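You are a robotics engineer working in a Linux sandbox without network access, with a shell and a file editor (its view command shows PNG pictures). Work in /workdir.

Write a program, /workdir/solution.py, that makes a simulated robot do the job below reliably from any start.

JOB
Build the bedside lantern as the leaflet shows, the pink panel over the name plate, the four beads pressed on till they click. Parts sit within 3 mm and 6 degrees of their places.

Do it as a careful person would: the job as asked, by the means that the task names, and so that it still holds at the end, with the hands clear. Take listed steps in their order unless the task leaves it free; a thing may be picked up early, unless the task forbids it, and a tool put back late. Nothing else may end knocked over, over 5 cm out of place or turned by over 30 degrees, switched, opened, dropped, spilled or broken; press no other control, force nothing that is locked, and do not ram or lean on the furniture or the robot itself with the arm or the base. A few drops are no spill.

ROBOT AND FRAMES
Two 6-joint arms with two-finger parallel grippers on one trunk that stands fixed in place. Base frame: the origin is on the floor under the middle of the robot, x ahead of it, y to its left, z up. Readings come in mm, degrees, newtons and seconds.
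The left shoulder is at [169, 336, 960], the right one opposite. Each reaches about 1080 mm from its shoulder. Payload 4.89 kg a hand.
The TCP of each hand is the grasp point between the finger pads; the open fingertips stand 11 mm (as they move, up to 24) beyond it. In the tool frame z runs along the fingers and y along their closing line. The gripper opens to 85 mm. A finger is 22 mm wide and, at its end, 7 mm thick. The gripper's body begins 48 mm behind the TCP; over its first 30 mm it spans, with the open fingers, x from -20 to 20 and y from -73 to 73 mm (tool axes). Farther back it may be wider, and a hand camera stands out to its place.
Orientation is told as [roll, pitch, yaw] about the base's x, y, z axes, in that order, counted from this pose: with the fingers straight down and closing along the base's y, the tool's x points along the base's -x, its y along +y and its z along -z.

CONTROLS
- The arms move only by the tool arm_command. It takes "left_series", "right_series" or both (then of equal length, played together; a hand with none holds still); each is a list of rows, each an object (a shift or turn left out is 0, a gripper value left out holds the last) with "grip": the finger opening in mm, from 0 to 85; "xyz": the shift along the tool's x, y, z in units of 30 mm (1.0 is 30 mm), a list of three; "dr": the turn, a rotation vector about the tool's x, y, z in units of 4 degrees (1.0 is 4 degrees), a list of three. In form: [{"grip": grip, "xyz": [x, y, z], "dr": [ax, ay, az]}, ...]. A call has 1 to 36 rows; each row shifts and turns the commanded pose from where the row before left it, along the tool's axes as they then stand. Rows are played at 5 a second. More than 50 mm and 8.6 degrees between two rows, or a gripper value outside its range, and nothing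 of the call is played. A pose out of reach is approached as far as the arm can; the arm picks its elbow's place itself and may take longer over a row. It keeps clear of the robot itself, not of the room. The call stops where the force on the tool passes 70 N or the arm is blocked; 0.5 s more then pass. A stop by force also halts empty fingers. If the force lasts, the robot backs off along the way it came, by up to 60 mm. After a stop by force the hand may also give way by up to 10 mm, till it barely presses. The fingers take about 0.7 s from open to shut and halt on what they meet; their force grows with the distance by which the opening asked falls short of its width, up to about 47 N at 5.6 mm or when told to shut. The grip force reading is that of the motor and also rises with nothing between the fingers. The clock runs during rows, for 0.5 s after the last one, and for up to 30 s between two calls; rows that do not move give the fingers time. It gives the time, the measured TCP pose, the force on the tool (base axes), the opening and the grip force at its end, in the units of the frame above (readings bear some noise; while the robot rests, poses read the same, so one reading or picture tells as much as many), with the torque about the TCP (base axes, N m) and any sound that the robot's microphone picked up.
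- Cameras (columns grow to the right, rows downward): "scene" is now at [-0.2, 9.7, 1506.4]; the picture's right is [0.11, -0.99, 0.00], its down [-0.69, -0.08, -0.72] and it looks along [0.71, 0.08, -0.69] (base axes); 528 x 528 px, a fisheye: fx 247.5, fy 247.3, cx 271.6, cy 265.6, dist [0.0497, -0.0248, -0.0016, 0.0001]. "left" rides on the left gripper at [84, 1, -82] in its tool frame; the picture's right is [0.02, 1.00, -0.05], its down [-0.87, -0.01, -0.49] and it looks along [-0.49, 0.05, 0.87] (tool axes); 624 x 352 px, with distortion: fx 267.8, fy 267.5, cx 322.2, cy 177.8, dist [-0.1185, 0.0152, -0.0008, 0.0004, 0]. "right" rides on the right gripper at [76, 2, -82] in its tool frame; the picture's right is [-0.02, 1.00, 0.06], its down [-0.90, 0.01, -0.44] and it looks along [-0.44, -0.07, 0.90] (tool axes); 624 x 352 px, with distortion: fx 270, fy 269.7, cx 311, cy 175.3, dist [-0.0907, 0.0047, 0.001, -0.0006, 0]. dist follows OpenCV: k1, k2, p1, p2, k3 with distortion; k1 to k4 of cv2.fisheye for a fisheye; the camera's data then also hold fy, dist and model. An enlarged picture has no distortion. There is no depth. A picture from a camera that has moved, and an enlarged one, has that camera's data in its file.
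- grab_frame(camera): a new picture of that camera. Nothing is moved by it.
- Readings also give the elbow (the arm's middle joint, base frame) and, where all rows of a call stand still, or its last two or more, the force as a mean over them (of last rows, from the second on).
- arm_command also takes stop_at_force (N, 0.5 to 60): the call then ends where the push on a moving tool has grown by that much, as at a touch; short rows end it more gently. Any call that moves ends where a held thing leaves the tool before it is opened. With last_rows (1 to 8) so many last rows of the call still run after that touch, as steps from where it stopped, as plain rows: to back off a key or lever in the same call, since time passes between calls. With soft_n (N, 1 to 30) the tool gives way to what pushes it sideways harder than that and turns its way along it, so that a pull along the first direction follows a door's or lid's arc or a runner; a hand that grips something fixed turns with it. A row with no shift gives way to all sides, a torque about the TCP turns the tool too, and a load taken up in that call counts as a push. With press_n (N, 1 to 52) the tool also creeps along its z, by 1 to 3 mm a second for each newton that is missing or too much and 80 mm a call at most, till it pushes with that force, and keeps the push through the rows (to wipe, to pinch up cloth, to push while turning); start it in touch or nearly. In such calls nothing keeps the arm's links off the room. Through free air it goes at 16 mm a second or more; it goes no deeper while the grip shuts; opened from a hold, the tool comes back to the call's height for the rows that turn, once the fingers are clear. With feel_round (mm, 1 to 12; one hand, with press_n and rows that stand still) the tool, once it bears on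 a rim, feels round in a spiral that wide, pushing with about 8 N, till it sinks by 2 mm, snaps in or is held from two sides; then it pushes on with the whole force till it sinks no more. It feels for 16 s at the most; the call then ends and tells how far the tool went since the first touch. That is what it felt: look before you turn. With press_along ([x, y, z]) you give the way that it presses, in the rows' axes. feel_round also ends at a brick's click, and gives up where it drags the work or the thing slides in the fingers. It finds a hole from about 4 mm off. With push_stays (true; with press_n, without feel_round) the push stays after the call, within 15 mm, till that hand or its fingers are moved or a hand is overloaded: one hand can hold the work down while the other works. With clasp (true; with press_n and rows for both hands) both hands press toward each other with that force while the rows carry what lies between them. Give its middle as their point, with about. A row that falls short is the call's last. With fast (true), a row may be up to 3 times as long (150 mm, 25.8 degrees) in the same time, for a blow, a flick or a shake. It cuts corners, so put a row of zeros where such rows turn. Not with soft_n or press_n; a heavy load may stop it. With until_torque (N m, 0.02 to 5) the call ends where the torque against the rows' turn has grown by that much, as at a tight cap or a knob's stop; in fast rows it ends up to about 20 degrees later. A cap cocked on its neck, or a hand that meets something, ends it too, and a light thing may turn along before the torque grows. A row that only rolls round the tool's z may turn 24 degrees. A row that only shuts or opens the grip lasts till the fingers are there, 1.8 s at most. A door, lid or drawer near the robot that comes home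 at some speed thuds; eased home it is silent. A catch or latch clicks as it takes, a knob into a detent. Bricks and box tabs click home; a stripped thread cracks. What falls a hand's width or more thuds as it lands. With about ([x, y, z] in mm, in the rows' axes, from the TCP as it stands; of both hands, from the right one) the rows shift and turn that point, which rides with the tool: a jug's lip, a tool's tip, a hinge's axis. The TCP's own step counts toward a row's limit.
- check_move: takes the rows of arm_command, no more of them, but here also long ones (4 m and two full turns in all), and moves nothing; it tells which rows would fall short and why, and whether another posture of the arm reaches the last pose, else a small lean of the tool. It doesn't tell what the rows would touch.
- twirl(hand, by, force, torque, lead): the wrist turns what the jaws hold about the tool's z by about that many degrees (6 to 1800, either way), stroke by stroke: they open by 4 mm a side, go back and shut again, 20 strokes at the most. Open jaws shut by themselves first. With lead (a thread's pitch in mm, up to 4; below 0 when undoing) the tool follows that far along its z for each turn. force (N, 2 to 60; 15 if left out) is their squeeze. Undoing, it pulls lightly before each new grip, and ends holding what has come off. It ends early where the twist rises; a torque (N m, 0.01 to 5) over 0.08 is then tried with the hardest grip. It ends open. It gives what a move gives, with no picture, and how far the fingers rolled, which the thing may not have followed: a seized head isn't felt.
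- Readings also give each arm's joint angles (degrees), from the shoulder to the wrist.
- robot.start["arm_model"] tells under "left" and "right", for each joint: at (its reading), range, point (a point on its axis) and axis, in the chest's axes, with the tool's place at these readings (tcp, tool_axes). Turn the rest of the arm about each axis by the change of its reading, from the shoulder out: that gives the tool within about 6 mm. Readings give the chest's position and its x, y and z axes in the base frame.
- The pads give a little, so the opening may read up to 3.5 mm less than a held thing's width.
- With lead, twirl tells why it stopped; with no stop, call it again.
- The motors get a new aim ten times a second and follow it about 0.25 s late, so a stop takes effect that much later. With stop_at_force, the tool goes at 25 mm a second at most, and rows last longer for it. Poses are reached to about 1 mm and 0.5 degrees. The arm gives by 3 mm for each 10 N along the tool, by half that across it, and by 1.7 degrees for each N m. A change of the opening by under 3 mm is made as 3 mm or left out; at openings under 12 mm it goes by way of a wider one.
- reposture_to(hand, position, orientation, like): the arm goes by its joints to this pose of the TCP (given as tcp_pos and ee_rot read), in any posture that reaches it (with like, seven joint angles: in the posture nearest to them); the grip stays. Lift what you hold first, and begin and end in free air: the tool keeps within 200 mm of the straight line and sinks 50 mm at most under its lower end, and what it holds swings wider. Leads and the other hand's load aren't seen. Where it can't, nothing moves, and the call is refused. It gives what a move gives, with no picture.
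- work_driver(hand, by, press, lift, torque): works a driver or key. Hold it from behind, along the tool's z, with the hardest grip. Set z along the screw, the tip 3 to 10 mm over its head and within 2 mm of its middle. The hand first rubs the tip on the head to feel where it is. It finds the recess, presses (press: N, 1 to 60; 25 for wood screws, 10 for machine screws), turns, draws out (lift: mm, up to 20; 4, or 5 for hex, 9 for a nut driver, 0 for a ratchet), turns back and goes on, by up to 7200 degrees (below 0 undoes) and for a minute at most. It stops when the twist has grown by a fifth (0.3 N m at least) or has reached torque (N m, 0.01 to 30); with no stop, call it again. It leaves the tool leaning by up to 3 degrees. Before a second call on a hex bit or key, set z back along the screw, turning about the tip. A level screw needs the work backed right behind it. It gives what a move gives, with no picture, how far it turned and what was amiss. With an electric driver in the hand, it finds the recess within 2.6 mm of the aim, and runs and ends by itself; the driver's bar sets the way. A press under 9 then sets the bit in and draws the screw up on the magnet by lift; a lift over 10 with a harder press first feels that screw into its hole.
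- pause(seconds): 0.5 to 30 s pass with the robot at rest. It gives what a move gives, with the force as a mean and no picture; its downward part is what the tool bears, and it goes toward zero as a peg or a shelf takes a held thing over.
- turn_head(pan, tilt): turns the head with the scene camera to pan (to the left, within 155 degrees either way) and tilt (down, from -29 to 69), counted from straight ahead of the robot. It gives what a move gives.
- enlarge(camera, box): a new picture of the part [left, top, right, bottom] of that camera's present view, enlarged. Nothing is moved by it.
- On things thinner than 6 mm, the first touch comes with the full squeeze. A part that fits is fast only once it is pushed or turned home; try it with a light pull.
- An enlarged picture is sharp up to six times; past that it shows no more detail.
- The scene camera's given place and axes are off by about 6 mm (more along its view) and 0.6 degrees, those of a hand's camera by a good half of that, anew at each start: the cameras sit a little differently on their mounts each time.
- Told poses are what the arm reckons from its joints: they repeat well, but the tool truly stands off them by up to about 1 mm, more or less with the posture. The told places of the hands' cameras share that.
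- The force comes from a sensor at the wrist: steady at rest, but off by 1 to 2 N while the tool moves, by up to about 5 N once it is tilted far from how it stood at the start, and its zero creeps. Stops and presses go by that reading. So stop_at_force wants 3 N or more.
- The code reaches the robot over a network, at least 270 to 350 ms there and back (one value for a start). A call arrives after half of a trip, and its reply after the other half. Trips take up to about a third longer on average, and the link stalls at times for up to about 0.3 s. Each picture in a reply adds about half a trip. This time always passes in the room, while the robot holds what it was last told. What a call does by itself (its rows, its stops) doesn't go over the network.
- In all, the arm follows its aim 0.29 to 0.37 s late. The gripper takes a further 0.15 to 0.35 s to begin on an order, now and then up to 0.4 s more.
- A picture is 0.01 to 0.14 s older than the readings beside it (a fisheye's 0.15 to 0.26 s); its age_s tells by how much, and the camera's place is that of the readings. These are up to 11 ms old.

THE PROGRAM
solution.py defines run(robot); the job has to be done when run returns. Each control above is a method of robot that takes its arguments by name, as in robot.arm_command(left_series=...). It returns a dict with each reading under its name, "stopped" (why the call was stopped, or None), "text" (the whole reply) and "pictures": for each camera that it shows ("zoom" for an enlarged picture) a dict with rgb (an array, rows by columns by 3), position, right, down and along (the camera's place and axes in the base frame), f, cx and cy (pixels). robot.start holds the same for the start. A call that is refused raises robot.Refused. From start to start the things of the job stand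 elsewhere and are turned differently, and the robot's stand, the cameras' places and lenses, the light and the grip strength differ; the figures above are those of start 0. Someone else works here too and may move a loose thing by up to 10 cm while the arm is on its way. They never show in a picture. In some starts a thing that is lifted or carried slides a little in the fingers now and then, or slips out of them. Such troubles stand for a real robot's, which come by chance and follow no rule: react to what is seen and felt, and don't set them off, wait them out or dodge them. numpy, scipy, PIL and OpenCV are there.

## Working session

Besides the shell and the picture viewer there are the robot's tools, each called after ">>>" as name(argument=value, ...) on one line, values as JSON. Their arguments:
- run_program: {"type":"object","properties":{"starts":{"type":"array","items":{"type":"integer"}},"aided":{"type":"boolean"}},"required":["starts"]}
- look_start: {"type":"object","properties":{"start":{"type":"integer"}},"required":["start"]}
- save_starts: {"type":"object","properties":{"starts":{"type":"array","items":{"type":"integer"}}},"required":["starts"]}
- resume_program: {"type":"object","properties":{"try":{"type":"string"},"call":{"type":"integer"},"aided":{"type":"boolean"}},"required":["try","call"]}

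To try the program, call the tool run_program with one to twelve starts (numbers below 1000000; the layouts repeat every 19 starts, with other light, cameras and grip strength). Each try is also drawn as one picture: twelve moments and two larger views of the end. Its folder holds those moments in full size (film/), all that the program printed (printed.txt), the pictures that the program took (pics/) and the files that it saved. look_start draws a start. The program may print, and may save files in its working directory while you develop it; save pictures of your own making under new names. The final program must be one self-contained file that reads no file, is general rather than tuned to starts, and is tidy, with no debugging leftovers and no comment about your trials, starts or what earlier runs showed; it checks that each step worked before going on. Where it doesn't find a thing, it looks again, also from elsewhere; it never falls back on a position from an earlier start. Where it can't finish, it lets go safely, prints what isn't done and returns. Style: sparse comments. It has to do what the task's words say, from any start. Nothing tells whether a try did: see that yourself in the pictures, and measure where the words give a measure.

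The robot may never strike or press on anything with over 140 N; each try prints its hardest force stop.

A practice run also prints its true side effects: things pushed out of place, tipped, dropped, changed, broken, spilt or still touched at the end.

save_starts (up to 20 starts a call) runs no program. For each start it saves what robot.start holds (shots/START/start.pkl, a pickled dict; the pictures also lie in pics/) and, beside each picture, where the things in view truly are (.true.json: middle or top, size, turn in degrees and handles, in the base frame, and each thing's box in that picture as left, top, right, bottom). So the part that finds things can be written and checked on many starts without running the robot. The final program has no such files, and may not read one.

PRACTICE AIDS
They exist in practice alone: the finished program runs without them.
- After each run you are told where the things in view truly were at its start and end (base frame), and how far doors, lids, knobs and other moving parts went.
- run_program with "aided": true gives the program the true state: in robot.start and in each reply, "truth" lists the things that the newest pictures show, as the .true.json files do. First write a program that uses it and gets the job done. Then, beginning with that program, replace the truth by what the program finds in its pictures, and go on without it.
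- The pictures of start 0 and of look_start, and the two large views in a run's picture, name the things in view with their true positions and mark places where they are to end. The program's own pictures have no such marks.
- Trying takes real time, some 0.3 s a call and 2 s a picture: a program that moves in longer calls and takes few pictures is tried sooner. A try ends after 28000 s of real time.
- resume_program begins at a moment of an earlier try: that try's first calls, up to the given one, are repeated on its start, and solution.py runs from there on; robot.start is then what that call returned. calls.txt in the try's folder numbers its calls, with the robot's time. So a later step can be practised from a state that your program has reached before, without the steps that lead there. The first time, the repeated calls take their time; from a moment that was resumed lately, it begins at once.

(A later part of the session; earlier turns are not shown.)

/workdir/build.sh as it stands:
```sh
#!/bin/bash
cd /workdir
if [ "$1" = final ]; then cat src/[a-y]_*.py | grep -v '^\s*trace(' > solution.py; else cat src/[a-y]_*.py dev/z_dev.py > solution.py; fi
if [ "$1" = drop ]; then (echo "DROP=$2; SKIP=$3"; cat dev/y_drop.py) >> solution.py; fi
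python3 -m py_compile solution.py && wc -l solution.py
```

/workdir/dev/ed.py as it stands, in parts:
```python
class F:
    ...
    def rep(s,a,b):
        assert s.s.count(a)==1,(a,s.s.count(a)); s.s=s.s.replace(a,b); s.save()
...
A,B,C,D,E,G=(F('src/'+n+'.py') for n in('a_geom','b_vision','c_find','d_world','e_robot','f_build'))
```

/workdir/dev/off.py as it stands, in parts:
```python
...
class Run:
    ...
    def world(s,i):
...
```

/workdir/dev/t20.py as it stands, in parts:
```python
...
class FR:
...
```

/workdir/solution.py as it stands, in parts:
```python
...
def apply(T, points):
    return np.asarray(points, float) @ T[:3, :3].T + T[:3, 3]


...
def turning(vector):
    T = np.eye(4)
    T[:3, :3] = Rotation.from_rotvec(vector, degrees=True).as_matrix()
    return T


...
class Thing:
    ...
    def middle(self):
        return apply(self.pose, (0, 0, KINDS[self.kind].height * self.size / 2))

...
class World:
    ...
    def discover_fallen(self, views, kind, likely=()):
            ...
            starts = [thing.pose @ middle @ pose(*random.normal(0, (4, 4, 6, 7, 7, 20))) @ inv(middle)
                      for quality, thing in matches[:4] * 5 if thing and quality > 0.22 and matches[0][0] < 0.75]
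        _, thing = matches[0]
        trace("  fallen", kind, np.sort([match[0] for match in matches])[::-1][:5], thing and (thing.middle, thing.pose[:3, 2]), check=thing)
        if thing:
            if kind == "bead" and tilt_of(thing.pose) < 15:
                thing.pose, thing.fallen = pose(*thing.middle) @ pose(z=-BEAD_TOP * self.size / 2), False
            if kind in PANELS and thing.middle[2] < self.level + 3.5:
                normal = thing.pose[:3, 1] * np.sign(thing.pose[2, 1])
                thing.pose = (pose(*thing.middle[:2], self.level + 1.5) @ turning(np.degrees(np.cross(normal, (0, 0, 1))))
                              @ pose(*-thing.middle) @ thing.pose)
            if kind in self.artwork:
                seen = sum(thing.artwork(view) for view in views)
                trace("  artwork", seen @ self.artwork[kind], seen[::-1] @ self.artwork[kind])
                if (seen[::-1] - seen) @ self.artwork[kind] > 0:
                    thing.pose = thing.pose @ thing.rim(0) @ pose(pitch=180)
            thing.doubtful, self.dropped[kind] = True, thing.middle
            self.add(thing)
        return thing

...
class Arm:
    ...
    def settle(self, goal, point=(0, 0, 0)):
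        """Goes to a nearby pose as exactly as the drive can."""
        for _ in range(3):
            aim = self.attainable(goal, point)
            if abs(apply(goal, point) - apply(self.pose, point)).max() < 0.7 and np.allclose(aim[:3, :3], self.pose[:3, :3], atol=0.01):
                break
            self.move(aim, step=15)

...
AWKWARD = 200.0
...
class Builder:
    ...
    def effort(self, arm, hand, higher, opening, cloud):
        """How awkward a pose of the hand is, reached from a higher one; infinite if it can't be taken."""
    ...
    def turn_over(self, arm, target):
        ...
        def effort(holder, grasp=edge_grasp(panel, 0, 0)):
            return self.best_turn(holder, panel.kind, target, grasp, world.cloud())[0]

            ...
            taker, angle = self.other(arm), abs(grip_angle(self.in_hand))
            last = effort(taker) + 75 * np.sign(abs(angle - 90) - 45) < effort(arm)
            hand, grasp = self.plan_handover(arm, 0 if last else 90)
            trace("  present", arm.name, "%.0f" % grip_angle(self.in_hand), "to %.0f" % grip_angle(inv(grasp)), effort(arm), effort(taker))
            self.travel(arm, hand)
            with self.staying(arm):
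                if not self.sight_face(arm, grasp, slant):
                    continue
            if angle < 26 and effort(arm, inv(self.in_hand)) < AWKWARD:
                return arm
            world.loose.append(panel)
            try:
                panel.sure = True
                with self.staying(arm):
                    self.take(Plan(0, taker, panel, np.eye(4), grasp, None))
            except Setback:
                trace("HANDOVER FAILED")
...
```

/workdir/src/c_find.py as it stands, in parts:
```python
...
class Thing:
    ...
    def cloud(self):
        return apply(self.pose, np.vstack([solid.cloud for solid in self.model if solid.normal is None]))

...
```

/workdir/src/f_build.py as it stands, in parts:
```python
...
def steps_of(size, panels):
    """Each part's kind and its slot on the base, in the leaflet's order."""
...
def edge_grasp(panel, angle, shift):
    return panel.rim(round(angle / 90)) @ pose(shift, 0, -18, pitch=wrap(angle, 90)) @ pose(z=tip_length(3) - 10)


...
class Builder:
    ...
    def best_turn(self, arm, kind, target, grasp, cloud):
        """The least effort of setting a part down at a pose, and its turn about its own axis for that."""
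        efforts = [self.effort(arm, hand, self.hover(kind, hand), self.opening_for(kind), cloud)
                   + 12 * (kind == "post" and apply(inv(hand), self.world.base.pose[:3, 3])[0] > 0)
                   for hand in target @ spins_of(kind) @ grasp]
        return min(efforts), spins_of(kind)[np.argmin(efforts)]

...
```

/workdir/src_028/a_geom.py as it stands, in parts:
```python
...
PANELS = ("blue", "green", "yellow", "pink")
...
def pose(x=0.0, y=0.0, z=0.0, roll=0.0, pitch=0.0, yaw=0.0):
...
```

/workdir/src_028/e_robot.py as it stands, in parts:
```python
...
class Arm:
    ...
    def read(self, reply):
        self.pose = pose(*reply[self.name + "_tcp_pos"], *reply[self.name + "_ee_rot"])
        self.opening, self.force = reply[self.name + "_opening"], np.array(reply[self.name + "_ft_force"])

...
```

```bash
cd /workdir && cat src/a_geom.py src/b_vision.py
```

```text
"""Builds the bedside lantern as its leaflet shows.

Poses are 4x4 matrices in the robot's base frame (mm, degrees). A part's origin is the middle of
its foot. A hand's frame has its origin at the TCP, z toward the wrist and the camera on the -x side.
"""
import collections
import contextlib
import functools
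import itertools

import cv2
import numpy as np
from numpy.linalg import inv, norm
from scipy.linalg import block_diag
from scipy.ndimage import gaussian_filter1d
from scipy.spatial import ConvexHull, KDTree
from scipy.spatial.transform import Rotation

TOOL_AXES = np.array([-1, 1, -1])

# The kit's measures at its nominal size; the actual size is measured on the base.
BASE_HALF, BASE_TOP, RING, PITCH = 66.0, 28.0, 5.9, 48.0
TENON, POST_TOP, PIN_TIP = 18.0, 133.0, 150.8
PANEL_HALF, PANEL_TOP = 42.7, 112.8
ROOF_HALF, ROOF_PLATE, PLINTH_TOP, ROOF_TOP = 69.0, 6.0, 14.0, 32.0
CANDLE_BODY, CANDLE_TOP, BEAD_TOP = 45.0, 65.8, 18.4
TRAY_FLOOR, RIM, RACK = 4.0, 11.0, 25.0
CORNERS = ((1, 1), (-1, 1), (-1, -1), (1, -1))
PANELS = ("blue", "green", "yellow", "pink")
PARTS = ("candle", "post", *PANELS, "roof", "bead")

# height, width between the jaws, height of the fingertips in the grip, length of the way into its place,
# leeway in the felt end of that way, turn that leaves it the same, tilt it may stand at, step of the search
Kind = collections.namedtuple("Kind", "height width tips entry leeway symmetry wobble grid")
KINDS = {
    "base": Kind(BASE_TOP, 0, 0, 0, 0, 90, 0, 6),
    "candle": Kind(CANDLE_TOP, 44, 12, RING, 4, 7.5, 0, 2),
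    "post": Kind(PIN_TIP, 18, 92, TENON, 7, 90, 1, 2.5),
    "roof": Kind(ROOF_TOP, 24, PLINTH_TOP + 1.5, PIN_TIP - POST_TOP, 4, 90, 0.3, 6),
    "bead": Kind(BEAD_TOP, 17.5, 3, PIN_TIP - POST_TOP - ROOF_PLATE, 4, 7.5, 0, 2.5),
    **dict.fromkeys(PANELS, Kind(PANEL_TOP, 3, 74, POST_TOP - TENON, 12, 180, 2.5, 4)),
}

# How far a fitted part may sit off its place: x, y, z, roll, pitch, yaw.
PLAY = {"candle": (0.7, 0.7, 0, 0, 0, 0), "post": (0, 0, 0, 1, 1, 1), "roof": (1.5, 1.5, 0, 0, 0, 1.5),
        "bead": (1.5, 1.5, 0, 0, 0, 0), **dict.fromkeys(PANELS, (0, 0.7, 0, 0.7, 0, 0))}

# The leaflet's page: its dark figures (middle, half size, squareness), the cells of the panel
# steps, and where a cell shows the part's icon and a panel at the front, right, back and left.
SHEET_LEAN = 28.0
FIGURES = (((-152, 221), (45, 28), 1.3), ((-27, 55), (29, 37), 2.5), ((123, 47), (34, 34), 8))
PANEL_CELLS = ((147, 229), (-152, 140), (-52, 140), (48, 140))
ICON, PANEL_SPOTS = (38, 36), ((-7, -5), (12, 2), (5, 11), (-11, 9))

# A usual table's height, only to aim the first looks; the true height is felt.
TABLE_GUESS = 740.0
TABLE_TINT = (1.025, 1.02, 0.955)

# Least hue, greatest hue and least saturation, with the wood's hue set to 20 degrees.
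COLOURS = {
    "wood": (5, 32, 0.24), "brass": (31, 62, 0.52), "red": (-14, 9, 0.42),
    "pink": (-65, 8, 0.14), "yellow": (35, 70, 0.28), "green": (74, 170, 0.1),
    "blue": (174, 240, 0.125),
}

# How far in from the contour a glossy thing's colour may begin, and how far a contour may seem swollen.
SHEEN = {"red": 3.0, "brass": 1.0}
SWELL = 0.2
UNDECIDED = 0.35


# Geometry

def pose(x=0.0, y=0.0, z=0.0, roll=0.0, pitch=0.0, yaw=0.0):
    angles = np.radians([roll, pitch, yaw])
    (cr, cp, cy), (sr, sp, sy) = np.cos(angles), np.sin(angles)
    return np.array([[cy * cp, cy * sp * sr - sy * cr, cy * sp * cr + sy * sr, x],
                     [sy * cp, sy * sp * sr + cy * cr, sy * sp * cr - cy * sr, y],
                     [-sp, cp * sr, cp * cr, z],
                     [0, 0, 0, 1.0]])


def scaling(factor):
    return np.diag([factor, factor, factor, 1.0])


def apply(T, points):
    return np.asarray(points, float) @ T[:3, :3].T + T[:3, 3]


def apply_all(poses, points):
    return points @ poses[:, :3, :3].transpose(0, 2, 1) + poses[:, None, :3, 3]


def raised(T, height):
    return pose(z=height) @ T


def wrap(angle, period=360.0):
    return (angle + period / 2) % period - period / 2


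def heading(vector):
    return float(np.degrees(np.arctan2(vector[1], vector[0])))


def yaw_of(T):
    return heading((T[0, 0] + T[1, 1], T[1, 0] - T[0, 1]))


def tilt_of(T):
    return float(np.degrees(np.arccos(np.clip(T[2, 2], -1, 1))))


def turn_vector(T):
    return Rotation.from_matrix(T[:3, :3]).as_rotvec(degrees=True)


def turning(vector):
    T = np.eye(4)
    T[:3, :3] = Rotation.from_rotvec(vector, degrees=True).as_matrix()
    return T


def gap(A, B):
    return float(norm(A[:3, 3] - B[:3, 3]))


def box(xs, ys, zs):
    return np.array(list(itertools.product(xs, ys, zs)), float)


def slab(half, low, high):
    return box((-half, half), (-half, half), (low, high))


def lathe(*profile):
    a = np.linspace(0, 2 * np.pi, 28, endpoint=False)
    return np.vstack([np.c_[r * np.cos(a), r * np.sin(a), np.full_like(a, z)] for r, z in profile])


class Solid:
    """A convex piece of a model or, given a normal, the flat mouth of a hole in that colour."""

    def __init__(self, points, colour=None, weight=1.0, normal=None, dark=False):
        self.points = np.asarray(points, float)
        self.colour, self.weight, self.dark = colour, weight, dark
        self.normal = None if normal is None else np.asarray(normal, float)
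        self.centre = self.points.mean(0)
        self.radius = norm(self.points - self.centre, axis=1).max()
        if normal is None:
            self.planes = np.unique(ConvexHull(self.points).equations.round(6), axis=0)

    def hides(self, eye, points, margin):
        rays = points - eye
        nearest = np.clip(rays @ (self.centre - eye) / (rays * rays).sum(1), 0, 1)
        hidden = norm(eye + rays * nearest[:, None] - self.centre, axis=1) < self.radius + margin
        if hidden.any():
            start = self.planes[:, :3] @ eye + self.planes[:, 3] - margin
            rate = rays[hidden] @ self.planes[:, :3].T + 1e-9
            cross = -start / rate
            enter = np.where(rate < 0, cross, 0).max(1)
            hidden[hidden] = enter < np.where(rate > 0, cross, 1).min(1)
        return hidden

    def distances(self, points):
        return (points @ self.planes[:, :3].T + self.planes[:, 3]).max(1)

    def cloud(self):
        """Points spread over the surface."""
        step = 5.0 if self.radius < 150 else 15.0
        axes = [np.linspace(low, high, int((high - low) / step) + 2)
                for low, high in zip(self.points.min(0), self.points.max(0))]
        grid = box(*axes)
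        depth = -self.distances(grid)
        return np.vstack([self.points, grid[(depth > -0.01) & (depth < step * 0.7)]])


@functools.lru_cache(None)
def model_of(kind, size):
    def solid(points, *args, **kwargs):
        return Solid(points * size, *args, **kwargs)

    up = (0, 0, 1)
    holes = [np.array([x * PITCH, y * PITCH, 0]) for x, y in CORNERS]
    if kind == "base":
        return [solid(slab(BASE_HALF, 0, BASE_TOP), "wood"),
                solid(lathe((26.6, BASE_TOP), (26.6, BASE_TOP + RING)), "brass", 0.5),
                *(solid(slab(6.2, BASE_TOP, BASE_TOP) + c, "wood", 2, up, True) for c in holes)]
    if kind == "candle":
        return [solid(lathe((1.5, CANDLE_BODY), (4.2, 51.5), (0.7, CANDLE_TOP)), "flame", 2),
                solid(lathe((21, 0), (22, 1), (22, CANDLE_BODY - 1), (21, CANDLE_BODY)), "wax", 0.7)]
    if kind == "post":
        groove = box((8.8,), (-2.6, 2.6), (TENON, POST_TOP))
        faces = [pose(yaw=a) for a in (0, 90, 180, 270)]
        return [solid(lathe((3, POST_TOP), (3, PIN_TIP - 5), (1, PIN_TIP)), "brass", 3),
                solid(slab(8.9, TENON, POST_TOP), "wood"),
                solid(np.vstack([slab(4, 0, 0), slab(5.9, 1.8, TENON)]), "wood"),
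                *(solid(apply(F, groove), "wood", 0.5, F[:3, 0], True) for F in faces)]
    if kind == "roof":
        return [solid(slab(ROOF_HALF, 0, ROOF_PLATE), "wood"),
                solid(slab(30, ROOF_PLATE, PLINTH_TOP)),
                solid(lathe((12, PLINTH_TOP), (12, 28), (4, ROOF_TOP))),
                *(solid(lathe((3.8, ROOF_PLATE)) + c, "wood", 0.5, up) for c in holes)]
    if kind == "bead":
        return [solid(lathe((8, 0), (9, 1), (9, 12), (8, 15), (5.5, 17.3), (1, BEAD_TOP)), "red")]
    if kind in PANELS:
        return [solid(box((-PANEL_HALF, PANEL_HALF), (-1.5, 1.5), (0, PANEL_TOP)), kind)]
    if kind == "rack":
        return [solid(box((-50, 50), (-14, 14), (-5, RACK - 5)))]
    if kind == "hand":
        return hand_model(0)
    if kind == "leaflet":
        return [Solid(np.vstack([box((-210, 210), (0, 195), (0,)), box((-210, 210), (95, 135), (268,))]))]
    racks = ((67, 103),) if kind == "post tray" else ((45, 68), (92, 115))
    return [*(solid(box((-115, 115), (131 * side, 135 * side), (0, RIM))) for side in (1, -1)),
            *(solid(box((111 * side, 115 * side), (-135, 135), (0, RIM))) for side in (1, -1)),
            *(solid(box((-106, 106), rack, (0, RACK))) for rack in racks)]


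def corners(model, T):
    return apply(T, np.vstack([solid.points for solid in model]))


def lowest(model, T):
    return corners(model, T)[:, 2].min()


def tip_length(opening):
    """How far the fingertips stand beyond the TCP."""
    return np.sqrt(57.15 ** 2 - (opening / 2 - 5.5) ** 2) - 33.7


@functools.lru_cache(None)
def hand_model(opening):
    """The fingers with their links, the gripper's body, the camera and the wrist."""
    y, z = opening / 2, -tip_length(opening)
    finger = [box((-11, 11), (y, y + 7.4), (z, z + 37.5)),
              box((-8, 8), (y + 7, y + 14), (z + 7, z + 45)),
              np.vstack([box((-19.5, 19.5), (y + 1.5, y + 14), (z + 39,)),
                         box((-19.5, 19.5), (y + 31,), (z + 50,)),
                         box((-19.5, 19.5), (7, 54 + y * 0.45), (82,))])]
    rest = [box((-20, 20), (-40, 40), (48, 78)), box((-100, -40), (-16, 16), (68, 120)),
            box((20, 58), (-20, 20), (65, 110)), lathe((42, 78), (42, 190)), lathe((62, 190), (62, 300))]
    return [Solid(p * (1, side, 1)) for p in finger for side in (1, -1)] + [Solid(p) for p in rest]


@functools.lru_cache(None)
def bite(opening):
    """The space that the pads sweep as they shut."""
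    return [Solid(box((-11, 11), (-opening / 2, opening / 2), np.array([0, 37.5]) - tip_length(opening)))]


# Vision

def camera_pose(picture):
    T = np.eye(4)
    left, _, right = np.linalg.svd(np.c_[picture["right"], picture["down"], picture["along"]])
    T[:3, :3], T[:3, 3] = left @ right, picture["position"]
    return T


def ramp(values, middle, width):
    return np.clip((values - middle) / width + 0.5, 0, 1)


def sample(image, pixels):
    """The image's values at an array of pixel positions; zero outside."""
    flat = np.clip(pixels.reshape(-1, 2), -9, 9999).astype(np.float32)
    padded = np.pad(flat, ((0, 1024 - len(flat) % 1024), (0, 0))).reshape(-1, 1024, 2)
    values = cv2.remap(image, padded, None, cv2.INTER_LINEAR)
    return values.reshape(-1, *image.shape[2:])[:len(flat)].reshape(pixels.shape[:-1] + image.shape[2:])


class View:
    """An undistorted picture with its camera's pose and the bodies that stand in front of it."""

    def __init__(self, picture, camera, blockers=()):
        self.picture, self.camera, self.blockers = picture, camera, list(blockers)
        self.told = camera_pose(picture)
        self.focal, self.middle = picture["f"], np.array([picture["cx"], picture["cy"]])
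        self.extent = np.array(picture["rgb"].shape[1::-1])
        self.refresh()

    def refresh(self):
        self.pose = self.told @ self.camera.correction
        self.eye, self.inverse = self.pose[:3, 3], inv(self.pose)
        self.rgb = (self.picture["rgb"] / self.camera.gains).astype(np.float32)
        self.hsv = cv2.cvtColor(cv2.GaussianBlur(self.rgb, (0, 0), 0.8) / 255, cv2.COLOR_RGB2HSV)
        self.masks = {}

    def project(self, points):
        local = apply(self.inverse, points)
        return self.middle + self.focal * local[..., :2] / np.maximum(local[..., 2:], 5.0)

    def on_level(self, pixels, height):
        rays = np.c_[(pixels - self.middle) / self.focal, np.ones(len(pixels))] @ self.pose[:3, :3].T
        return self.eye + rays * ((height - self.eye[2]) / np.minimum(rays[:, 2:], -1e-3))

    def shows(self, pixels):
        return ((pixels > 4) & (pixels < self.extent - 5)).all(-1)

    def pixel_size(self, points):
        return np.maximum(apply(self.inverse, points)[..., 2], 5.0) / self.focal

    def mask(self, colour):
        """How well each pixel fits a colour, from 0 to 1."""
        if colour not in self.masks:
            hue, saturation, value = np.moveaxis(self.hsv, 2, 0)
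            hue = hue - self.camera.hue_shift * ramp(-abs(wrap(hue - 20)), -40, 50)
            if colour == "wax":
                mask = ramp(-saturation, -0.33, 0.1) * ramp(value, 0.18, 0.1)
            elif colour == "pad":
                mask = ramp(-value, -0.5, 0.2) * (1 - self.mask("wood"))
            elif colour == "flame":
                mask = ramp(-abs(wrap(hue - 40)), -17, 6) * ramp(saturation, 0.5, 0.15)
            else:
                low, high, least = COLOURS[colour]
                off = abs(wrap(hue - (low + high) / 2))
                mask = ramp(-off, (low - high) / 2, 6) * ramp(saturation, least, max(least / 3, 0.06))
                mask *= ramp(saturation * value, 0.022, 0.02)
            self.masks[colour] = mask.astype(np.float32)
        return self.masks[colour]

    def colour_at(self, colour, points):
        return sample(self.mask(colour), self.project(points))


class Outline:
    """Points on the visible contours of a model, in the model's frame."""

    def __init__(self, view, model, T, blockers=(), spacing=5.0):
        self.view, self.model, self.swell = view, model, 0.0
        eye = apply(inv(T), view.eye)
        points, tangents, owners = [np.zeros((0, 3))], [np.zeros((0, 3))], [np.zeros(0, int)]
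        for index, solid in enumerate(model):
            if solid.colour is None or not self.faces(solid, eye):
                continue
            pixels = view.project(apply(T, solid.points)).astype(np.float32)
            ring = cv2.convexHull(pixels, returnPoints=False)[:, 0]
            ring = ring if solid.normal is None else ring[::-1]
            after = np.roll(ring, -1)
            lengths = norm(pixels[after] - pixels[ring], axis=1) + 1e-6
            count = int(np.clip(lengths.sum() / spacing, 12, 900 / spacing))
            shares = lengths ** (0.4 if len(solid.points) == 8 else 1)
            ends = np.cumsum(shares)
            along = (np.arange(count) + 0.5) / count * ends[-1]
            side = np.searchsorted(ends, along)
            steps = solid.points[after[side]] - solid.points[ring[side]]
            found = solid.points[after[side]] - steps * ((ends[side] - along) / shares[side])[:, None]
            free = np.ones(count, bool)
            for other in model:
                if other is not solid and other.normal is None:
                    blends = solid.normal is None and other.colour == solid.colour
                    free &= ~other.hides(eye, found + blends * (found - eye), -0.25)
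            points.append(found[free])
            tangents.append(steps[free] / (norm(steps[free], axis=1, keepdims=True) + 1e-9))
            owners.append(np.full(free.sum(), index))
        points, tangents, owners = np.vstack(points), np.vstack(tangents), np.concatenate(owners)
        weights = np.array([solid.weight for solid in model])[owners]
        world = apply(T, points)
        seen = view.shows(view.project(world))
        for other_model, other_pose in [*view.blockers, *blockers]:
            back = inv(other_pose)
            for solid in other_model:
                if solid.normal is None and seen.any():
                    seen[seen] = ~solid.hides(apply(back, view.eye), apply(back, world[seen]), 0.8)
        self.visible = weights[seen].sum() / max(weights.sum(), 1e-6)
        self.points, self.tangents = points[seen], tangents[seen]
        self.owners, self.weights = owners[seen], weights[seen]
        outward = np.cross(self.tangents, self.points - eye)
        self.outward = outward / (norm(outward, axis=1, keepdims=True) + 1e-9)

    @staticmethod
    def faces(solid, eye):
        if solid.normal is None:
            return True
        sight = eye - solid.centre
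        return sight[2] > 0 if solid.normal[2] else sight @ solid.normal > 0.8 * norm(sight[:2]) + 15

    def scores(self, poses, depth):
        """For each pose: how well the model's colours fill the contour and end at it."""
        total, weight, factor = np.zeros(len(poses)), 1e-6, 1.0
        for index, solid in enumerate(self.model):
            points, outward = self.points[self.owners == index], self.outward[self.owners == index]
            if solid.normal is not None or not len(points):
                continue
            if solid.colour == "wax":
                inner = np.vstack([points + share * (solid.centre - points) for share in (0.2, 0.4, 0.6)])
                factor = ramp(self.view.colour_at("wax", apply_all(poses, inner)).mean(1), 0.75, 0.3)
                continue
            inside, outside = (self.view.colour_at(solid.colour, apply_all(poses, points + way * outward)).sum(1)
                               for way in (-depth, depth))
            total += solid.weight * (inside - outside)
            weight += solid.weight * len(points)
        return factor * total / weight

    def snap(self, T, reach):
        """Finds the picture's edge across the contour at each point, within reach (mm)."""
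        view, world = self.view, apply(T, self.points)
        pixels = view.project(world)
        along = view.project(apply(T, self.points + 0.1 * self.tangents)) - pixels
        along /= norm(along, axis=1, keepdims=True) + 1e-9
        self.across = np.c_[along[:, 1], -along[:, 0]]
        self.grain = view.pixel_size(world)
        self.span = np.clip(reach / self.grain, 2.5, 70)
        sheen = {colour: max(4, int(depth / self.grain.mean())) for colour, depth in SHEEN.items()}
        steps = np.arange(-int(self.span.max()) - max(sheen.values()) - 2, int(self.span.max()) + 7)
        line = pixels[:, None] + self.across[:, None] * steps[:, None]
        profile = np.mean([sample(view.rgb, line + k * along[:, None]) for k in (-2, -1, 0, 1, 2)], 0)
        slope = gaussian_filter1d(profile, 1.0, axis=1, order=1)
        strength = norm(slope, axis=2) * view.shows(line)
        fitness = np.zeros_like(strength)
        for index, solid in enumerate(self.model):
            own = self.owners == index
            if own.any():
                colour = sample(view.mask(solid.colour), line[own])
                inside = np.max([np.roll(colour, k, 1) for k in range(2, sheen.get(solid.colour, 4) + 1, 2)], 0)
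                if solid.dark:
                    fitness[own] = inside * (slope[own].sum(2) < 0)
                elif solid.normal is not None or solid.colour in ("wax", "pad"):
                    fitness[own] = inside
                else:
                    fitness[own] = inside * (1 - 0.8 * np.roll(colour, -3, 1))
        peak = (strength >= np.roll(strength, 1, 1)) & (strength > np.roll(strength, -1, 1))
        quality = np.sqrt(np.clip(strength - 1.2, 0, 25)) * fitness * peak
        near = np.clip(1 - 0.5 * (steps / self.span[:, None]) ** 2, 0, 1) * (abs(steps) <= self.span[:, None])
        rows, best = np.arange(len(pixels)), (quality * near)[:, 1:-1].argmax(1) + 1
        before, top, after = (strength[rows, best + k] for k in (-1, 0, 1))
        shift = np.clip(0.5 * (before - after) / np.minimum(before - 2 * top + after, -1e-6), -1, 1)
        self.edges = pixels + self.across * (steps[best] + shift)[:, None]
        self.trust = np.clip(quality[rows, best] / 1.8, 0, 1) * (near[rows, best] > 0)

    def misses(self, T):
        return ((self.view.project(apply(T, self.points)) - self.edges) * self.across).sum(1)

    def support(self, T, owner=None):
        """The share of the visible contour, or of one solid's, that lies on a fitting edge."""
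        own = self.weights * (1 if owner is None else self.owners == owner)
        if np.count_nonzero(own) < 4:
            return 0.0
        close = abs(self.misses(T) + self.swell) < np.maximum(1.2, 0.5 / self.grain)
        return float((close * self.trust) @ own / own.sum())


def fit(items, spread, reach=5.0):
    """Fits numbers, each within about its spread of zero, so that the models meet their edges.

    An item is (view, model, function from the numbers to the model's pose, blockers).
    Gives the numbers and the items' outlines.
    """
    spread = np.asarray(spread, float)
    x, free = np.zeros(len(spread)), np.flatnonzero(spread)
    for distance in (reach, 0.7 * reach, 0.4 * reach, min(0.25 * reach, 1.5), 0.6):
        outlines = [Outline(view, model, place(x), blockers) for view, model, place, blockers in items]
        used = [(o, item[2]) for o, item in zip(outlines, items) if len(o.points)]
        if not used:
            break
        for outline, place in used:
            outline.snap(place(x), distance)

        def misses(numbers):
            return np.concatenate([o.misses(place(numbers)) for o, place in used])

        trust = np.concatenate([o.trust * o.weights * min(1, 40 / o.weights.sum()) for o, _ in used])
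        span = np.concatenate([o.span for o, _ in used])
        noise = np.concatenate([np.maximum(1.0, 0.25 / o.grain) for o, _ in used])
        start = misses(x)
        slopes = np.array([misses(x + 0.01 * spread * (np.arange(len(x)) == i)) - start for i in free]).T * 100
        swells = [(SWELL + SHEEN.get(o.model[-1].colour, 0) / 10) / o.grain for o, _ in used]
        slopes = np.c_[slopes, block_diag(*swells).T]
        step, sofar = np.zeros(slopes.shape[1]), np.pad(x[free] / spread[free], (0, len(used)))
        for tolerance in (1, 0.5, 0.3, 0.2, 0.15, 0.15):
            weight = trust / noise ** 2 / (1 + ((start + slopes @ step) / (0.3 + tolerance * span)) ** 2)
            step = -np.linalg.solve(slopes.T @ (slopes * weight[:, None]) + np.eye(len(step)),
                                    slopes.T @ (start * weight) + sofar)
        x[free] += step[:len(free)] * spread[free]
        for (outline, _), swell, amount in zip(used, swells, step[len(free):]):
            outline.swell = swell * np.clip(amount, -2, 2)
    return x, outlines
```

```bash
cd /workdir && cat src/c_find.py; cat dev/ed.py; cat dev/t29.py
```

```text
# Finding things

class Thing:
    """A part or a fixture. Its slot is its place on the base, once it has been put there."""

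    def __init__(self, kind, size, T, slot=None):
        self.kind, self.size, self.pose, self.slot = kind, size, T, slot
        self.model = model_of(kind, size)
        self.sure = True
        self.doubtful = self.fallen = self.seated = self.fast = False

    @property
    def body(self):
        return self.model, self.pose

    @property
    def points(self):
        return corners(*self.body)

    @property
    def cloud(self):
        return apply(self.pose, np.vstack([solid.cloud for solid in self.model if solid.normal is None]))

    @property
    def middle(self):
        return apply(self.pose, (0, 0, KINDS[self.kind].height * self.size / 2))

    @property
    def racked(self):
        return self.kind in ("post", *PANELS) and self.slot is None and not self.fallen

    @property
    def steep(self):
        return self.kind in PANELS and abs(self.pose[2, 1]) < 0.6

    def around(self, margin):
        return (self.points[:, None] + slab(margin, 0, 0)).reshape(-1, 3)

    def blockers(self, others):
        """What may hide it: the other things, and a rack round its foot."""
        bodies = [other.body for other in others if other is not self]
        if self.racked:
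            bodies.append((model_of("rack", self.size), self.pose))
        return bodies

    def refit(self, views, others, reach=5.0, depth=0.0, tumble=3.0):
        """Fits the pose of a loose thing; gives how much of it is in view and how well that agrees."""
        wobble = tumble if self.fallen else KINDS[self.kind].wobble
        turns = (wobble, wobble if self.fallen or self.kind not in PANELS else 0.2,
                 0 if self.kind in ("bead", "candle") else 6)
        start, blockers = self.pose, self.blockers(others)
        middle = pose(z=KINDS[self.kind].height * self.size / 2)

        def place(x):
            return pose(*x[:3]) @ start @ middle @ pose(0, 0, 0, *x[3:]) @ inv(middle)

        x, outlines = fit([(view, self.model, place, blockers) for view in views],
                          (reach, reach, depth, *turns), reach)
        self.pose = place(x)
        return judge(outlines, self.pose)

    def rim(self, quarter):
        """The middle of a panel's edge in its own frame, with z pointing outward; quarter 0 is its top."""
        half = (PANEL_TOP / 2, PANEL_HALF)[quarter % 2] * self.size
        return pose(z=PANEL_TOP * self.size / 2, pitch=90 * quarter) @ pose(z=half)

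    def artwork(self, view):
        """The middle of a panel's picture on the face in view, without the shading."""
        face = np.sign(apply(inv(self.pose), view.eye)[1])
        grid = box(np.linspace(-36, 36, 48) * face, (1.5 * face,), np.linspace(22, PANEL_TOP - 22, 48))
        shade = np.log(sample(view.rgb, view.project(apply(self.pose, grid * self.size))).mean(1) + 10)
        fine, coarse = (cv2.GaussianBlur(shade.reshape(48, 48), (0, 0), blur) for blur in (1, 6))
        return np.clip(fine - coarse, -0.2, 0.2).ravel()

    def contrast(self, view, others=()):
        outline = Outline(view, *self.body, self.blockers(others))
        depth = max(0.6 * KINDS[self.kind].grid, 2.2 * view.pixel_size(self.middle))
        return outline.scores(self.pose[None], depth)[0] * min(1, 0.6 + outline.visible)


def judge(outlines, T):
    shares = np.array([outline.visible for outline in outlines])
    return shares.max(), shares @ [outline.support(T) for outline in outlines] / max(shares.sum(), 1e-6)


def guesses(view, kind, size, rests, level, most):
    """The likeliest (score, thing) pairs for a kind of part that rests on a level in one of some poses."""
    model, found = model_of(kind, size), []
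    step = KINDS[kind].grid
    pixels = np.argwhere(view.mask(model[0].colour) > 0.5)[:, ::-1]
    for height, group in itertools.groupby(rests, lambda rest: round(apply(rest, model[0].centre)[2])):
        spots = view.on_level(pixels, level + height)[:, :2]
        spots = spots[(spots[:, 0] > 250) & (spots[:, 0] < 1150) & (abs(spots[:, 1]) < 900)]
        cells = np.unique(np.round(spots / step) @ (1, 1j)) * step
        tiles = np.round(cells / (0.25 * (view.eye[2] - level)))
        for tile, rest in itertools.product(np.unique(tiles), group):
            own = cells[tiles == tile]
            poses = np.repeat(raised(rest, level)[None], len(own), 0)
            poses[:, :2, 3] += np.c_[own.real, own.imag] - apply(rest, model[0].centre)[:2]
            typical = Thing(kind, size, poses.mean(0))
            outline = Outline(view, *typical.body, typical.blockers(()), spacing=10)
            if outline.visible > 0.25:
                scores = outline.scores(poses, 0.8 * step)
                found += [(scores[i], poses[i]) for i in np.argsort(-scores)[:12 * most] if scores[i] > 0.25]
    peaks = []
    for score, T in sorted(found, key=lambda entry: -entry[0]):
        if len(peaks) < 3 * most and all(gap(T, thing.pose) > 10 for thing in peaks):
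            peaks.append(Thing(kind, size, T))
    return sorted(((thing.contrast(view), thing) for thing in peaks), key=lambda entry: -entry[0])[:most]


def standing(kind):
    return [pose(yaw=yaw) for yaw in np.arange(0, KINDS[kind].symmetry, 22.5 if kind == "post" else 7.5)]


def unexplained(view, colour, things):
    """A colour's mask, left undecided where known things hide it or may show that colour themselves."""
    mask = cv2.dilate(view.mask(colour), np.ones((3, 3) if colour in ("brass", "flame") else (1, 1))) - UNDECIDED
    for kind, model, T in [("hand", *body) for body in view.blockers] + [(thing.kind, *thing.body) for thing in things]:
        printed = kind in ("leaflet", *PANELS) and colour not in PANELS
        for solid in model:
            area = np.zeros(mask.shape, np.uint8)
            hull = cv2.convexHull(np.clip(view.project(apply(T, solid.points)), -9999, 9999).astype(np.int32))
            area = cv2.dilate(cv2.fillConvexPoly(area, hull, 1), np.ones((5, 5))) > 0
            alike = printed or {solid.colour, colour} in ({colour}, {"brass", "flame"})
            mask[area] = 0 if alike else np.maximum(mask[area], 0)
    return mask


def tumbled(views, kind, size, others, level):
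    """Likely poses of a part that lies anyhow: those in which its colours fill it in all the views."""
    model, random = model_of(kind, size), np.random.default_rng(0)
    solids = [solid for solid in model[:2] if solid.colour]
    masks = [[unexplained(view, solid.colour, others) for view in views] for solid in solids]
    marks = [0.1 * solid.centre + 0.9 * random.permutation(solid.cloud)[:40 // len(solids)] - model[0].centre
             for solid in solids]

    def filling(index, points):
        return np.mean([sample(mask, view.project(points)) for mask, view in zip(masks[index], views)], 0)

    seeds = np.vstack([view.on_level(random.permutation(np.argwhere(mask > 0.3))[:1500, ::-1], level + height)
                       for view, mask in zip(views, masks[0]) for height in range(2, 190, 4)])
    seeds = seeds[(seeds[:, 0] > 250) & (seeds[:, 0] < 1200) & (abs(seeds[:, 1]) < 900)]
    seeds = seeds[filling(0, seeds) > -0.1]
    for other in others:
        for solid in other.model:
            if solid.normal is None:
                seeds = seeds[solid.distances(apply(inv(other.pose), seeds)) > 1]
    if not len(seeds):
        return []
    fill = filling(0, seeds)
    seeds = seeds[np.argsort(-fill)[:np.count_nonzero(fill > fill.max() - 0.25)]]
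    seeds = seeds[np.unique(np.round(seeds / (1.5 * model[0].radius)), axis=0, return_index=True)[1]]
    rests = [pose(), pose(yaw=45), pose(yaw=90), pose(roll=180)]
    rests += [pose(pitch=tilt, yaw=yaw) @ pose(yaw=90 * (kind in PANELS))
              for tilt, step in ((90, 24), (40, 45)) for yaw in range(0, 360, step)]
    poses = np.repeat(rests, 10, 0)
    poses[:, :3, 3] = random.choice(seeds, len(poses))
    for heat in np.geomspace(0.3, 0.01, 30):
        jolts = random.normal(0, heat, (len(poses), 16, 6)) * (np.arange(16) > 0)[:, None]
        trials, jolts = np.repeat(poses, 16, 0), jolts.reshape(-1, 6)
        trials[:, :3, 3] += jolts[:, :3] * model[0].radius
        if kind not in ("bead", "candle"):
            trials[:, :3, :3] = Rotation.from_rotvec(jolts[:, 3:]).as_matrix() @ trials[:, :3, :3]
        points = [apply_all(trials, mark) for mark in marks]
        sunk = np.maximum(level - points[-1][..., 2].min(1), 0)
        scores = (np.mean([filling(i, p).mean(1) for i, p in enumerate(points)], 0) - sunk / 50).reshape(-1, 16)
        poses, scores = trials[np.arange(len(poses)) * 16 + scores.argmax(1)], scores.max(1)
    best = np.arange(len(rests)) * 10 + scores.reshape(-1, 10).argmax(1)
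    return [poses[i] @ pose(*-model[0].centre) for i in best if scores[i] > max(0.1, scores.max() - 0.2)]


def find_leaflet(view, level):
    """Gives how well its three dark figures match, the leaflet's pose and the map from its page to space."""
    lean, shade = pose(roll=90 - SHEET_LEAN), np.log(view.rgb.mean(2) + 10)
    middles = np.array([(*middle, 0) for middle, _, _ in FIGURES], float)
    standing_at, rim = apply(lean, middles), lathe((1, 0))[::2]

    def match(pages):
        contrasts = []
        for middle, (_, half, power) in zip(middles, FIGURES):
            edge = rim / norm(rim, power, axis=1, keepdims=True) * (*half, 0)
            light, dark = (sample(shade, view.project(apply_all(pages, points + middle)))
                           for points in (edge + 5 * rim, np.vstack([edge - 4 * rim, edge[::2] / 3])))
            contrasts.append((light.mean(1) - dark.mean(1)) * (dark.min(1) > 1))
        return (np.mean(contrasts, 0) + np.min(contrasts, 0)) / 2

    def centred(page, middle, half):
        window = box(*[np.linspace(-1.25, 1.25, 31)] * 2, (0,)) * (*half, 0)
        for _ in range(6):
            wood = view.colour_at("wood", apply(page, window + middle)) + 1e-6
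            middle = middle + wood @ window / wood.sum()
        return middle

    spots = view.on_level(np.argwhere(view.mask("wood") > 0.5)[:, ::-1], level + standing_at[0, 2])[:, :2]
    spots = np.unique(np.round(np.vstack([spots, (0, 0)]) / 10), axis=0) * 10
    trials = np.array([pose(*spot, level, yaw=yaw) for yaw in range(-135, -44, 3) for spot in spots])
    trials = trials @ pose(*-standing_at[0, :2])
    T = trials[match(trials @ lean).argmax()]
    for _ in range(3):
        page = T @ lean
        found = apply(page, [centred(page, middle, half) for middle, (_, half, _) in zip(middles, FIGURES)])
        page[:3, [0, 1, 3]] = np.linalg.solve(middles + (0, 0, 1), found).T
        actual = view.on_level(view.project(found), level + standing_at[:, 2:])
        meant, seen = (points[:, :2] @ (1, 1j) for points in (standing_at, actual))
        turn = np.angle(seen @ (meant - meant.mean()).conj(), deg=True)
        T = pose(*actual.mean(0), yaw=turn) @ pose(*-standing_at.mean(0))
    return match(page[None])[0], T, page


def read_leaflet(view, page):
    """The (colour, side) of each of the four panel steps, or None if they can't be made out."""
    def shares(colour, spots):
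        patch = box(np.linspace(-5, 5, 7), np.linspace(-8, 8, 7), (0,))
        values = np.array([[view.colour_at(colour, apply(page, patch + (*np.add(cell, spot), 0))).mean()
                            for spot in spots] for cell in PANEL_CELLS])
        return values / (values.max() + 0.05)

    marks = {colour: shares(colour, PANEL_SPOTS) + shares(colour, [ICON]) for colour in PANELS}
    readings = [tuple(zip(colours, sides)) for colours in itertools.permutations(PANELS)
                for sides in itertools.permutations(range(4))]
    ranked = sorted((sum(marks[colour][step, side] for step, (colour, side) in enumerate(reading)), reading)
                    for reading in readings if ("pink", 0) in reading)
    trace("leaflet", ranked[-1], ranked[-2][0])
    return ranked[-1][1] if ranked[-1][0] - ranked[-2][0] > 0.3 else None
class F:
    def __init__(s,p): s.p='/workdir/'+p; s.s=open(s.p).read()
    def rep(s,a,b):
        assert s.s.count(a)==1,(a,s.s.count(a)); s.s=s.s.replace(a,b); s.save()
    def between(s,a,b,new):
        i=s.s.index(a); j=s.s.index(b,i); s.s=s.s[:i]+new+s.s[j:]; s.save()
    def save(s): open(s.p,'w').write(s.s)
A,B,C,D,E,G=(F('src/'+n+'.py') for n in('a_geom','b_vision','c_find','d_world','e_robot','f_build'))
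__name__='x'; exec(open('/workdir/dev/t20.py').read())
R=Run(sys.argv[1]); i=int(sys.argv[2]); b=Builder(FR(R)); b.world=W=R.world(i); panel=W.held; rng=np.random.default_rng(0)
for n in range(24):
    ang=rng.choice([0,90,-90,180])+rng.choice([0,22,-22])+rng.normal(0,4); q=round(ang/90); sh=rng.choice([0,.4,-.4,.8,-.8])*(PANEL_HALF,PANEL_TOP/2)[q%2]*panel.size
    b.in_hand=inv(edge_grasp(panel,ang,sh)@pose(z=rng.uniform(5,20),yaw=rng.choice([0,180]))); arm=b.arms[n%2]; can=[b.arms,b.arms[:1],b.arms[1:]][n%3]; out=[]; t=time.process_time()
    for k in range(8):
        a=abs(grip_angle(b.in_hand)); taker=b.other(arm); e=lambda h:30 if h in can else np.inf
        x=apply(inv(b.in_hand),(0,0,-10))[0]
        out.append('%s%.0f'%(arm.name[0],grip_angle(b.in_hand)))
        if a<26 and arm in can and abs(x)<24: break
        last=e(taker)+75*np.sign(abs(a-90)-45)<e(arm)
        hand,grasp=b.plan_handover(arm,0 if last else 90); panel.pose=hand@b.in_hand; T=panel.pose@grasp
        room=clearance([(hand_model(20),U) for U in taker.line(backed(T,panel,30),T,10)],Thing('hand',1.,hand).cloud)
        ok=arm.reaches(hand,hand@pose(z=70)) and taker.reaches(T,backed(T,panel,70))
        out.append('(r%.0f l%.0f%s)'%(room,KDTree(arm.links(hand)).query(taker.links(T))[0].min(),'' if ok else ' NOREACH'))
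        b.in_hand=inv(grasp); arm=taker
    print('/'.join(h.name[0] for h in can),'sh%.0f'%sh,' '.join(out),'%.1fs'%(time.process_time()-t))
```

```bash
cd /workdir && cat > dev/t30.py <<'EOF'
__name__='x'; exec(open('/workdir/dev/t20.py').read())
R=Run(sys.argv[1]); i=int(sys.argv[2]); b=Builder(FR(R)); b.world=W=R.world(i); panel=W.held
steps=steps_of(W.size,[(c,k) for k,c in enumerate(PANELS)])
for kind,slot in steps[5:7]:
  target=W.base.pose@slot
  for ang in (0,22):
    print(ang,[ (sh,[round(b.best_turn(a,panel.kind,target,edge_grasp(panel,ang,sh),W.cloud())[0],0) for a in b.arms]) for sh in (-34,-28,-21,-14,0,14,17,21,25,28,34)])
EOF
./build.sh; python3 dev/t30.py 030_start135 188 | sed 's/np.float64//g' | head
```

```text
2192 solution.py
0 [(-34, [inf, inf]), (-28, [inf, inf]), (-21, [inf, inf]), (-14, [inf, inf]), (0, [inf, inf]), (14, [inf, inf]), (17, [inf, inf]), (21, [inf, inf]), (25, [inf, inf]), (28, [inf, inf]), (34, [inf, inf])]
22 [(-34, [inf, inf]), (-28, [inf, inf]), (-21, [(258.0), (259.0)]), (-14, [(21.0), (22.0)]), (0, [(7.0), (9.0)]), (14, [(35.0), (36.0)]), (17, [(35.0), (36.0)]), (21, [(244.0), (245.0)]), (25, [(244.0), (245.0)]), (28, [(244.0), (245.0)]), (34, [(244.0), (245.0)])]
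0 [(-34, [(248.0), (257.0)]), (-28, [(32.0), (39.0)]), (-21, [inf, inf]), (-14, [inf, inf]), (0, [inf, inf]), (14, [inf, inf]), (17, [inf, inf]), (21, [inf, inf]), (25, [(244.0), (249.0)]), (28, [(31.0), (36.0)]), (34, [(247.0), (254.0)])]
22 [(-34, [(43.0), inf]), (-28, [(43.0), inf]), (-21, [(28.0), inf]), (-14, [(11.0), inf]), (0, [(6.0), inf]), (14, [(42.0), inf]), (17, [(42.0), inf]), (21, [(42.0), inf]), (25, [(252.0), inf]), (28, [(252.0), inf]), (34, [(252.0), inf])]
```

```bash
cd /workdir && cat > /tmp/e.py <<'EOF'
exec(open('dev/ed.py').read())
G.rep("if angle < 26 and effort(arm, inv(self.in_hand)) < AWKWARD:","if angle < 26 and effort(arm, inv(self.in_hand)) < min(effort(arm) + 22, AWKWARD):")
E.rep("""            if abs(apply(goal, point) - apply(self.pose, point)).max() < 0.7 and np.allclose(aim[:3, :3], self.pose[:3, :3], atol=0.01):
                break
""","""            miss = abs(apply(goal, point) - apply(self.pose, point)).max()
            if miss < 0.7 and np.allclose(aim[:3, :3], self.pose[:3, :3], atol=0.01):
                break
""")
D.rep("""                normal = thing.pose[:3, 1] * np.sign(thing.pose[2, 1])
                thing.pose = (pose(*thing.middle[:2], self.level + 1.5) @ turning(np.degrees(np.cross(normal, (0, 0, 1))))
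                              @ pose(*-thing.middle) @ thing.pose)
""","""                flatten = turning(np.degrees(np.cross(thing.pose[:3, 1] * np.sign(thing.pose[2, 1]), (0, 0, 1))))
                thing.pose = pose(*thing.middle[:2], self.level + 1.5) @ flatten @ pose(*-thing.middle) @ thing.pose
""")
EOF
python3 /tmp/e.py && ./build.sh final && awk 'length>120' solution.py; python3 -m pyflakes solution.py 2>&1 | head; ./build.sh; cat ev.sh lg.sh
```

```text
2101 solution.py
python3.13: No module named pyflakes
2192 solution.py
#!/bin/bash
# ev.sh run from to
grep -E '^[0-9]+ [0-9]+s ([A-Z][A-Z]|  met|  opening|  stage|  placed|fetch|  fallen|  seen|  face)' /workdir/runs/$1/printed.txt | awk -v a=${2:-150} -v b=${3:-9999} '$1>=a && $1<=b' | grep -v "${4:-XXX}" | sed -E 's/array//g; s/([0-9]\.[0-9])[0-9]/\1/g; s/  */ /g; s/^([0-9]*) [0-9]*s/\1/; s/\[ /[/g; s/ \]/]/g; s/(fallen [a-z]* \[[0-9.]*)[^]]*\]/\1]/; s/[()]//g' | cut -c1-${W:-130}
#!/bin/bash
# lg.sh run from to [exclude]
awk -v a=$2 -v b=$3 '$1>=a && $1<=b && $2 ~ /s$/' /workdir/runs/$1/printed.txt | grep -v "${4:- found }" | sed 's/  */ /g; s/^\([0-9]*\) [0-9]*s/\1/; s/\[ /[/g; s/ \]/]/g' | cut -c1-${W:-170}
```

>>> run_program(starts=[300,301,302,303,304,305,306,307,308,309,310,311], aided=false)

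```text
start 300: the program ran to its end; ended at 761 s after 319 calls; force stops 0; side effects: none; picture: runs/031_start300/film.png
truly, at the start (base frame, mm): lantern base middle [744.0, 22.0, 763.0], turned 71.0 degrees; battery candle middle [684.0, -264.0, 784.0], turned 77.0 degrees; corner post middle [549.0, -393.0, 831.0], turned 99.0 degrees; corner post middle [539.0, -340.0, 831.0], turned 11.0 degrees; corner post middle [529.0, -287.0, 831.0], turned -172.0 degrees; corner post middle [520.0, -234.0, 831.0], turned -79.0 degrees; yellow lantern panel middle [560.0, 215.0, 810.0], turned 86.0 degrees; pink lantern panel middle [510.0, 218.0, 810.0], turned 86.0 degrees; green lantern panel middle [518.0, 328.0, 810.0], turned 86.0 degrees; blue lantern panel middle [555.0, 334.0, 808.0], turned 83.0 degrees; lantern roof middle [671.0, 293.0, 766.0], turned -83.0 degrees; roof bead middle [567.0, -261.0, 759.0], turned -167.0 degrees; roof bead middle [697.0, -346.0, 759.0], turned 70.0 degrees; roof bead middle [629.0, -300.0, 759.0], turned -4.0 degrees; roof bead middle [547.0, -208.0, 759.0], turned -93.0 degrees; lantern panel tray middle [621.0, 266.0, 758.0], turned 86.0 degrees
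truly, at the end (base frame, mm): lantern base middle [744.0, 22.0, 763.0], turned 71.0 degrees; battery candle middle [744.0, 22.0, 809.0], turned 106.0 degrees; corner post middle [680.0, -9.0, 834.0], turned -19.0 degrees; corner post middle [712.0, 85.0, 834.0], turned 161.0 degrees; corner post middle [807.0, 53.0, 834.0], turned 161.0 degrees; yellow lantern panel middle [760.0, 69.0, 833.0], turned 161.0 degrees; pink lantern panel middle [791.0, 5.0, 833.0], turned 71.0 degrees; green lantern panel middle [696.0, 39.0, 833.0], turned -109.0 degrees; blue lantern panel middle [728.0, -25.0, 833.0], turned -19.0 degrees; lantern roof middle [743.0, 22.0, 911.0], turned -109.0 degrees; roof bead middle [712.0, 85.0, 910.0], turned -111.0 degrees; roof bead middle [775.0, -41.0, 910.0], turned 50.0 degrees; roof bead middle [680.0, -9.0, 910.0], turned 22.0 degrees; roof bead middle [808.0, 53.0, 910.0], turned 131.0 degrees; pink pyjama shorts middle [654.0, -573.0, 779.0], its own corners (two of the hem, then the upper outer ends) [[642.0, -618.0, 747.0], [771.0, -614.0, 747.0], [774.0, -509.0, 751.0], [627.0, -479.0, 748.0]], the middle of its top edge [730.0, -555.0, 747.0], 18% lying open




























































































































































































































































































































































































































































































































































































































































































































































































































































































































































































































































































































































































































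





















































































































































































































































































































































































































































































































































































































































































































































































































































































































































































































































































































































































































































































































































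319 END [] cpu 78

start 301: the program ran to its end; ended at 698 s after 318 calls; force stops 0; side effects: none; picture: runs/031_start301/film.png
truly, at the start (base frame, mm): lantern base middle [601.0, -131.0, 753.0], turned -73.0 degrees; battery candle middle [558.0, -398.0, 773.0], turned 163.0 degrees; corner post middle [671.0, -265.0, 817.0], turned -87.0 degrees; corner post middle [672.0, -315.0, 817.0], turned 92.0 degrees; corner post middle [674.0, -366.0, 817.0], turned 92.0 degrees; corner post middle [676.0, -416.0, 817.0], turned -178.0 degrees; yellow lantern panel middle [687.0, 177.0, 797.0], turned -94.0 degrees; pink lantern panel middle [734.0, 174.0, 797.0], turned -94.0 degrees; blue lantern panel middle [695.0, 280.0, 797.0], turned -94.0 degrees; green lantern panel middle [741.0, 276.0, 797.0], turned -94.0 degrees; lantern roof middle [587.0, 214.0, 756.0], turned -94.0 degrees; roof bead middle [601.0, -343.0, 750.0], turned 83.0 degrees; roof bead middle [645.0, -386.0, 750.0], turned -100.0 degrees; roof bead middle [499.0, -445.0, 750.0], turned -37.0 degrees; roof bead middle [601.0, -286.0, 750.0], turned -118.0 degrees; lantern post tray middle [591.0, -343.0, 749.0], turned -88.0 degrees
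truly, at the end (base frame, mm): lantern base middle [601.0, -131.0, 753.0], turned -73.0 degrees; corner post middle [571.0, -189.0, 820.0], turned -163.0 degrees; corner post middle [543.0, -100.0, 820.0], turned -73.0 degrees; corner post middle [633.0, -73.0, 820.0], turned -163.0 degrees; corner post middle [659.0, -162.0, 820.0], turned -73.0 degrees; yellow lantern panel middle [615.0, -176.0, 819.0], turned 17.0 degrees; pink lantern panel middle [557.0, -145.0, 819.0], turned -73.0 degrees; blue lantern panel middle [647.0, -118.0, 819.0], turned 106.0 degrees; green lantern panel middle [589.0, -87.0, 819.0], turned -163.0 degrees; lantern roof middle [602.0, -132.0, 891.0], turned -163.0 degrees; roof bead middle [659.0, -162.0, 891.0], turned 99.0 degrees; roof bead middle [543.0, -100.0, 891.0], turned -85.0 degrees; roof bead middle [571.0, -189.0, 891.0], turned 70.0 degrees; roof bead middle [633.0, -73.0, 891.0], turned -101.0 degrees; pink pyjama shorts middle [627.0, -621.0, 770.0], its own corners (two of the hem, then the upper outer ends) [[616.0, -666.0, 738.0], [745.0, -659.0, 738.0], [746.0, -555.0, 742.0], [598.0, -527.0, 739.0]], the middle of its top edge [702.0, -602.0, 738.0], 18% lying open




































































































































































































































































































































































































































































































































































































































































































































































































































































































































































































































































































































































































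













































































































































































































































































































































































































































































































































































































































































































































































































































































































































































































































































































































































































































































































































































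318 END [] cpu 69

start 302: the program ran to its end; ended at 890 s after 384 calls; force stops 0; side effects: none; picture: runs/031_start302/film.png
truly, at the start (base frame, mm): lantern base middle [626.0, -74.0, 766.0], turned -102.0 degrees; battery candle middle [481.0, -317.0, 787.0], turned 119.0 degrees; corner post middle [608.0, -324.0, 835.0], turned 166.0 degrees; corner post middle [598.0, -377.0, 835.0], turned 79.0 degrees; corner post middle [587.0, -430.0, 835.0], turned 79.0 degrees; corner post middle [577.0, -483.0, 835.0], turned 79.0 degrees; yellow lantern panel middle [713.0, 215.0, 814.0], turned -110.0 degrees; pink lantern panel middle [676.0, 111.0, 814.0], turned -110.0 degrees; blue lantern panel middle [760.0, 198.0, 814.0], turned -110.0 degrees; green lantern panel middle [723.0, 94.0, 814.0], turned -110.0 degrees; lantern roof middle [585.0, 200.0, 770.0], turned -19.0 degrees; roof bead middle [475.0, -474.0, 763.0], turned -155.0 degrees; roof bead middle [434.0, -386.0, 763.0], turned 163.0 degrees; roof bead middle [541.0, -431.0, 763.0], turned 171.0 degrees; roof bead middle [559.0, -326.0, 763.0], turned 86.0 degrees; lantern post tray middle [506.0, -387.0, 762.0], turned -101.0 degrees
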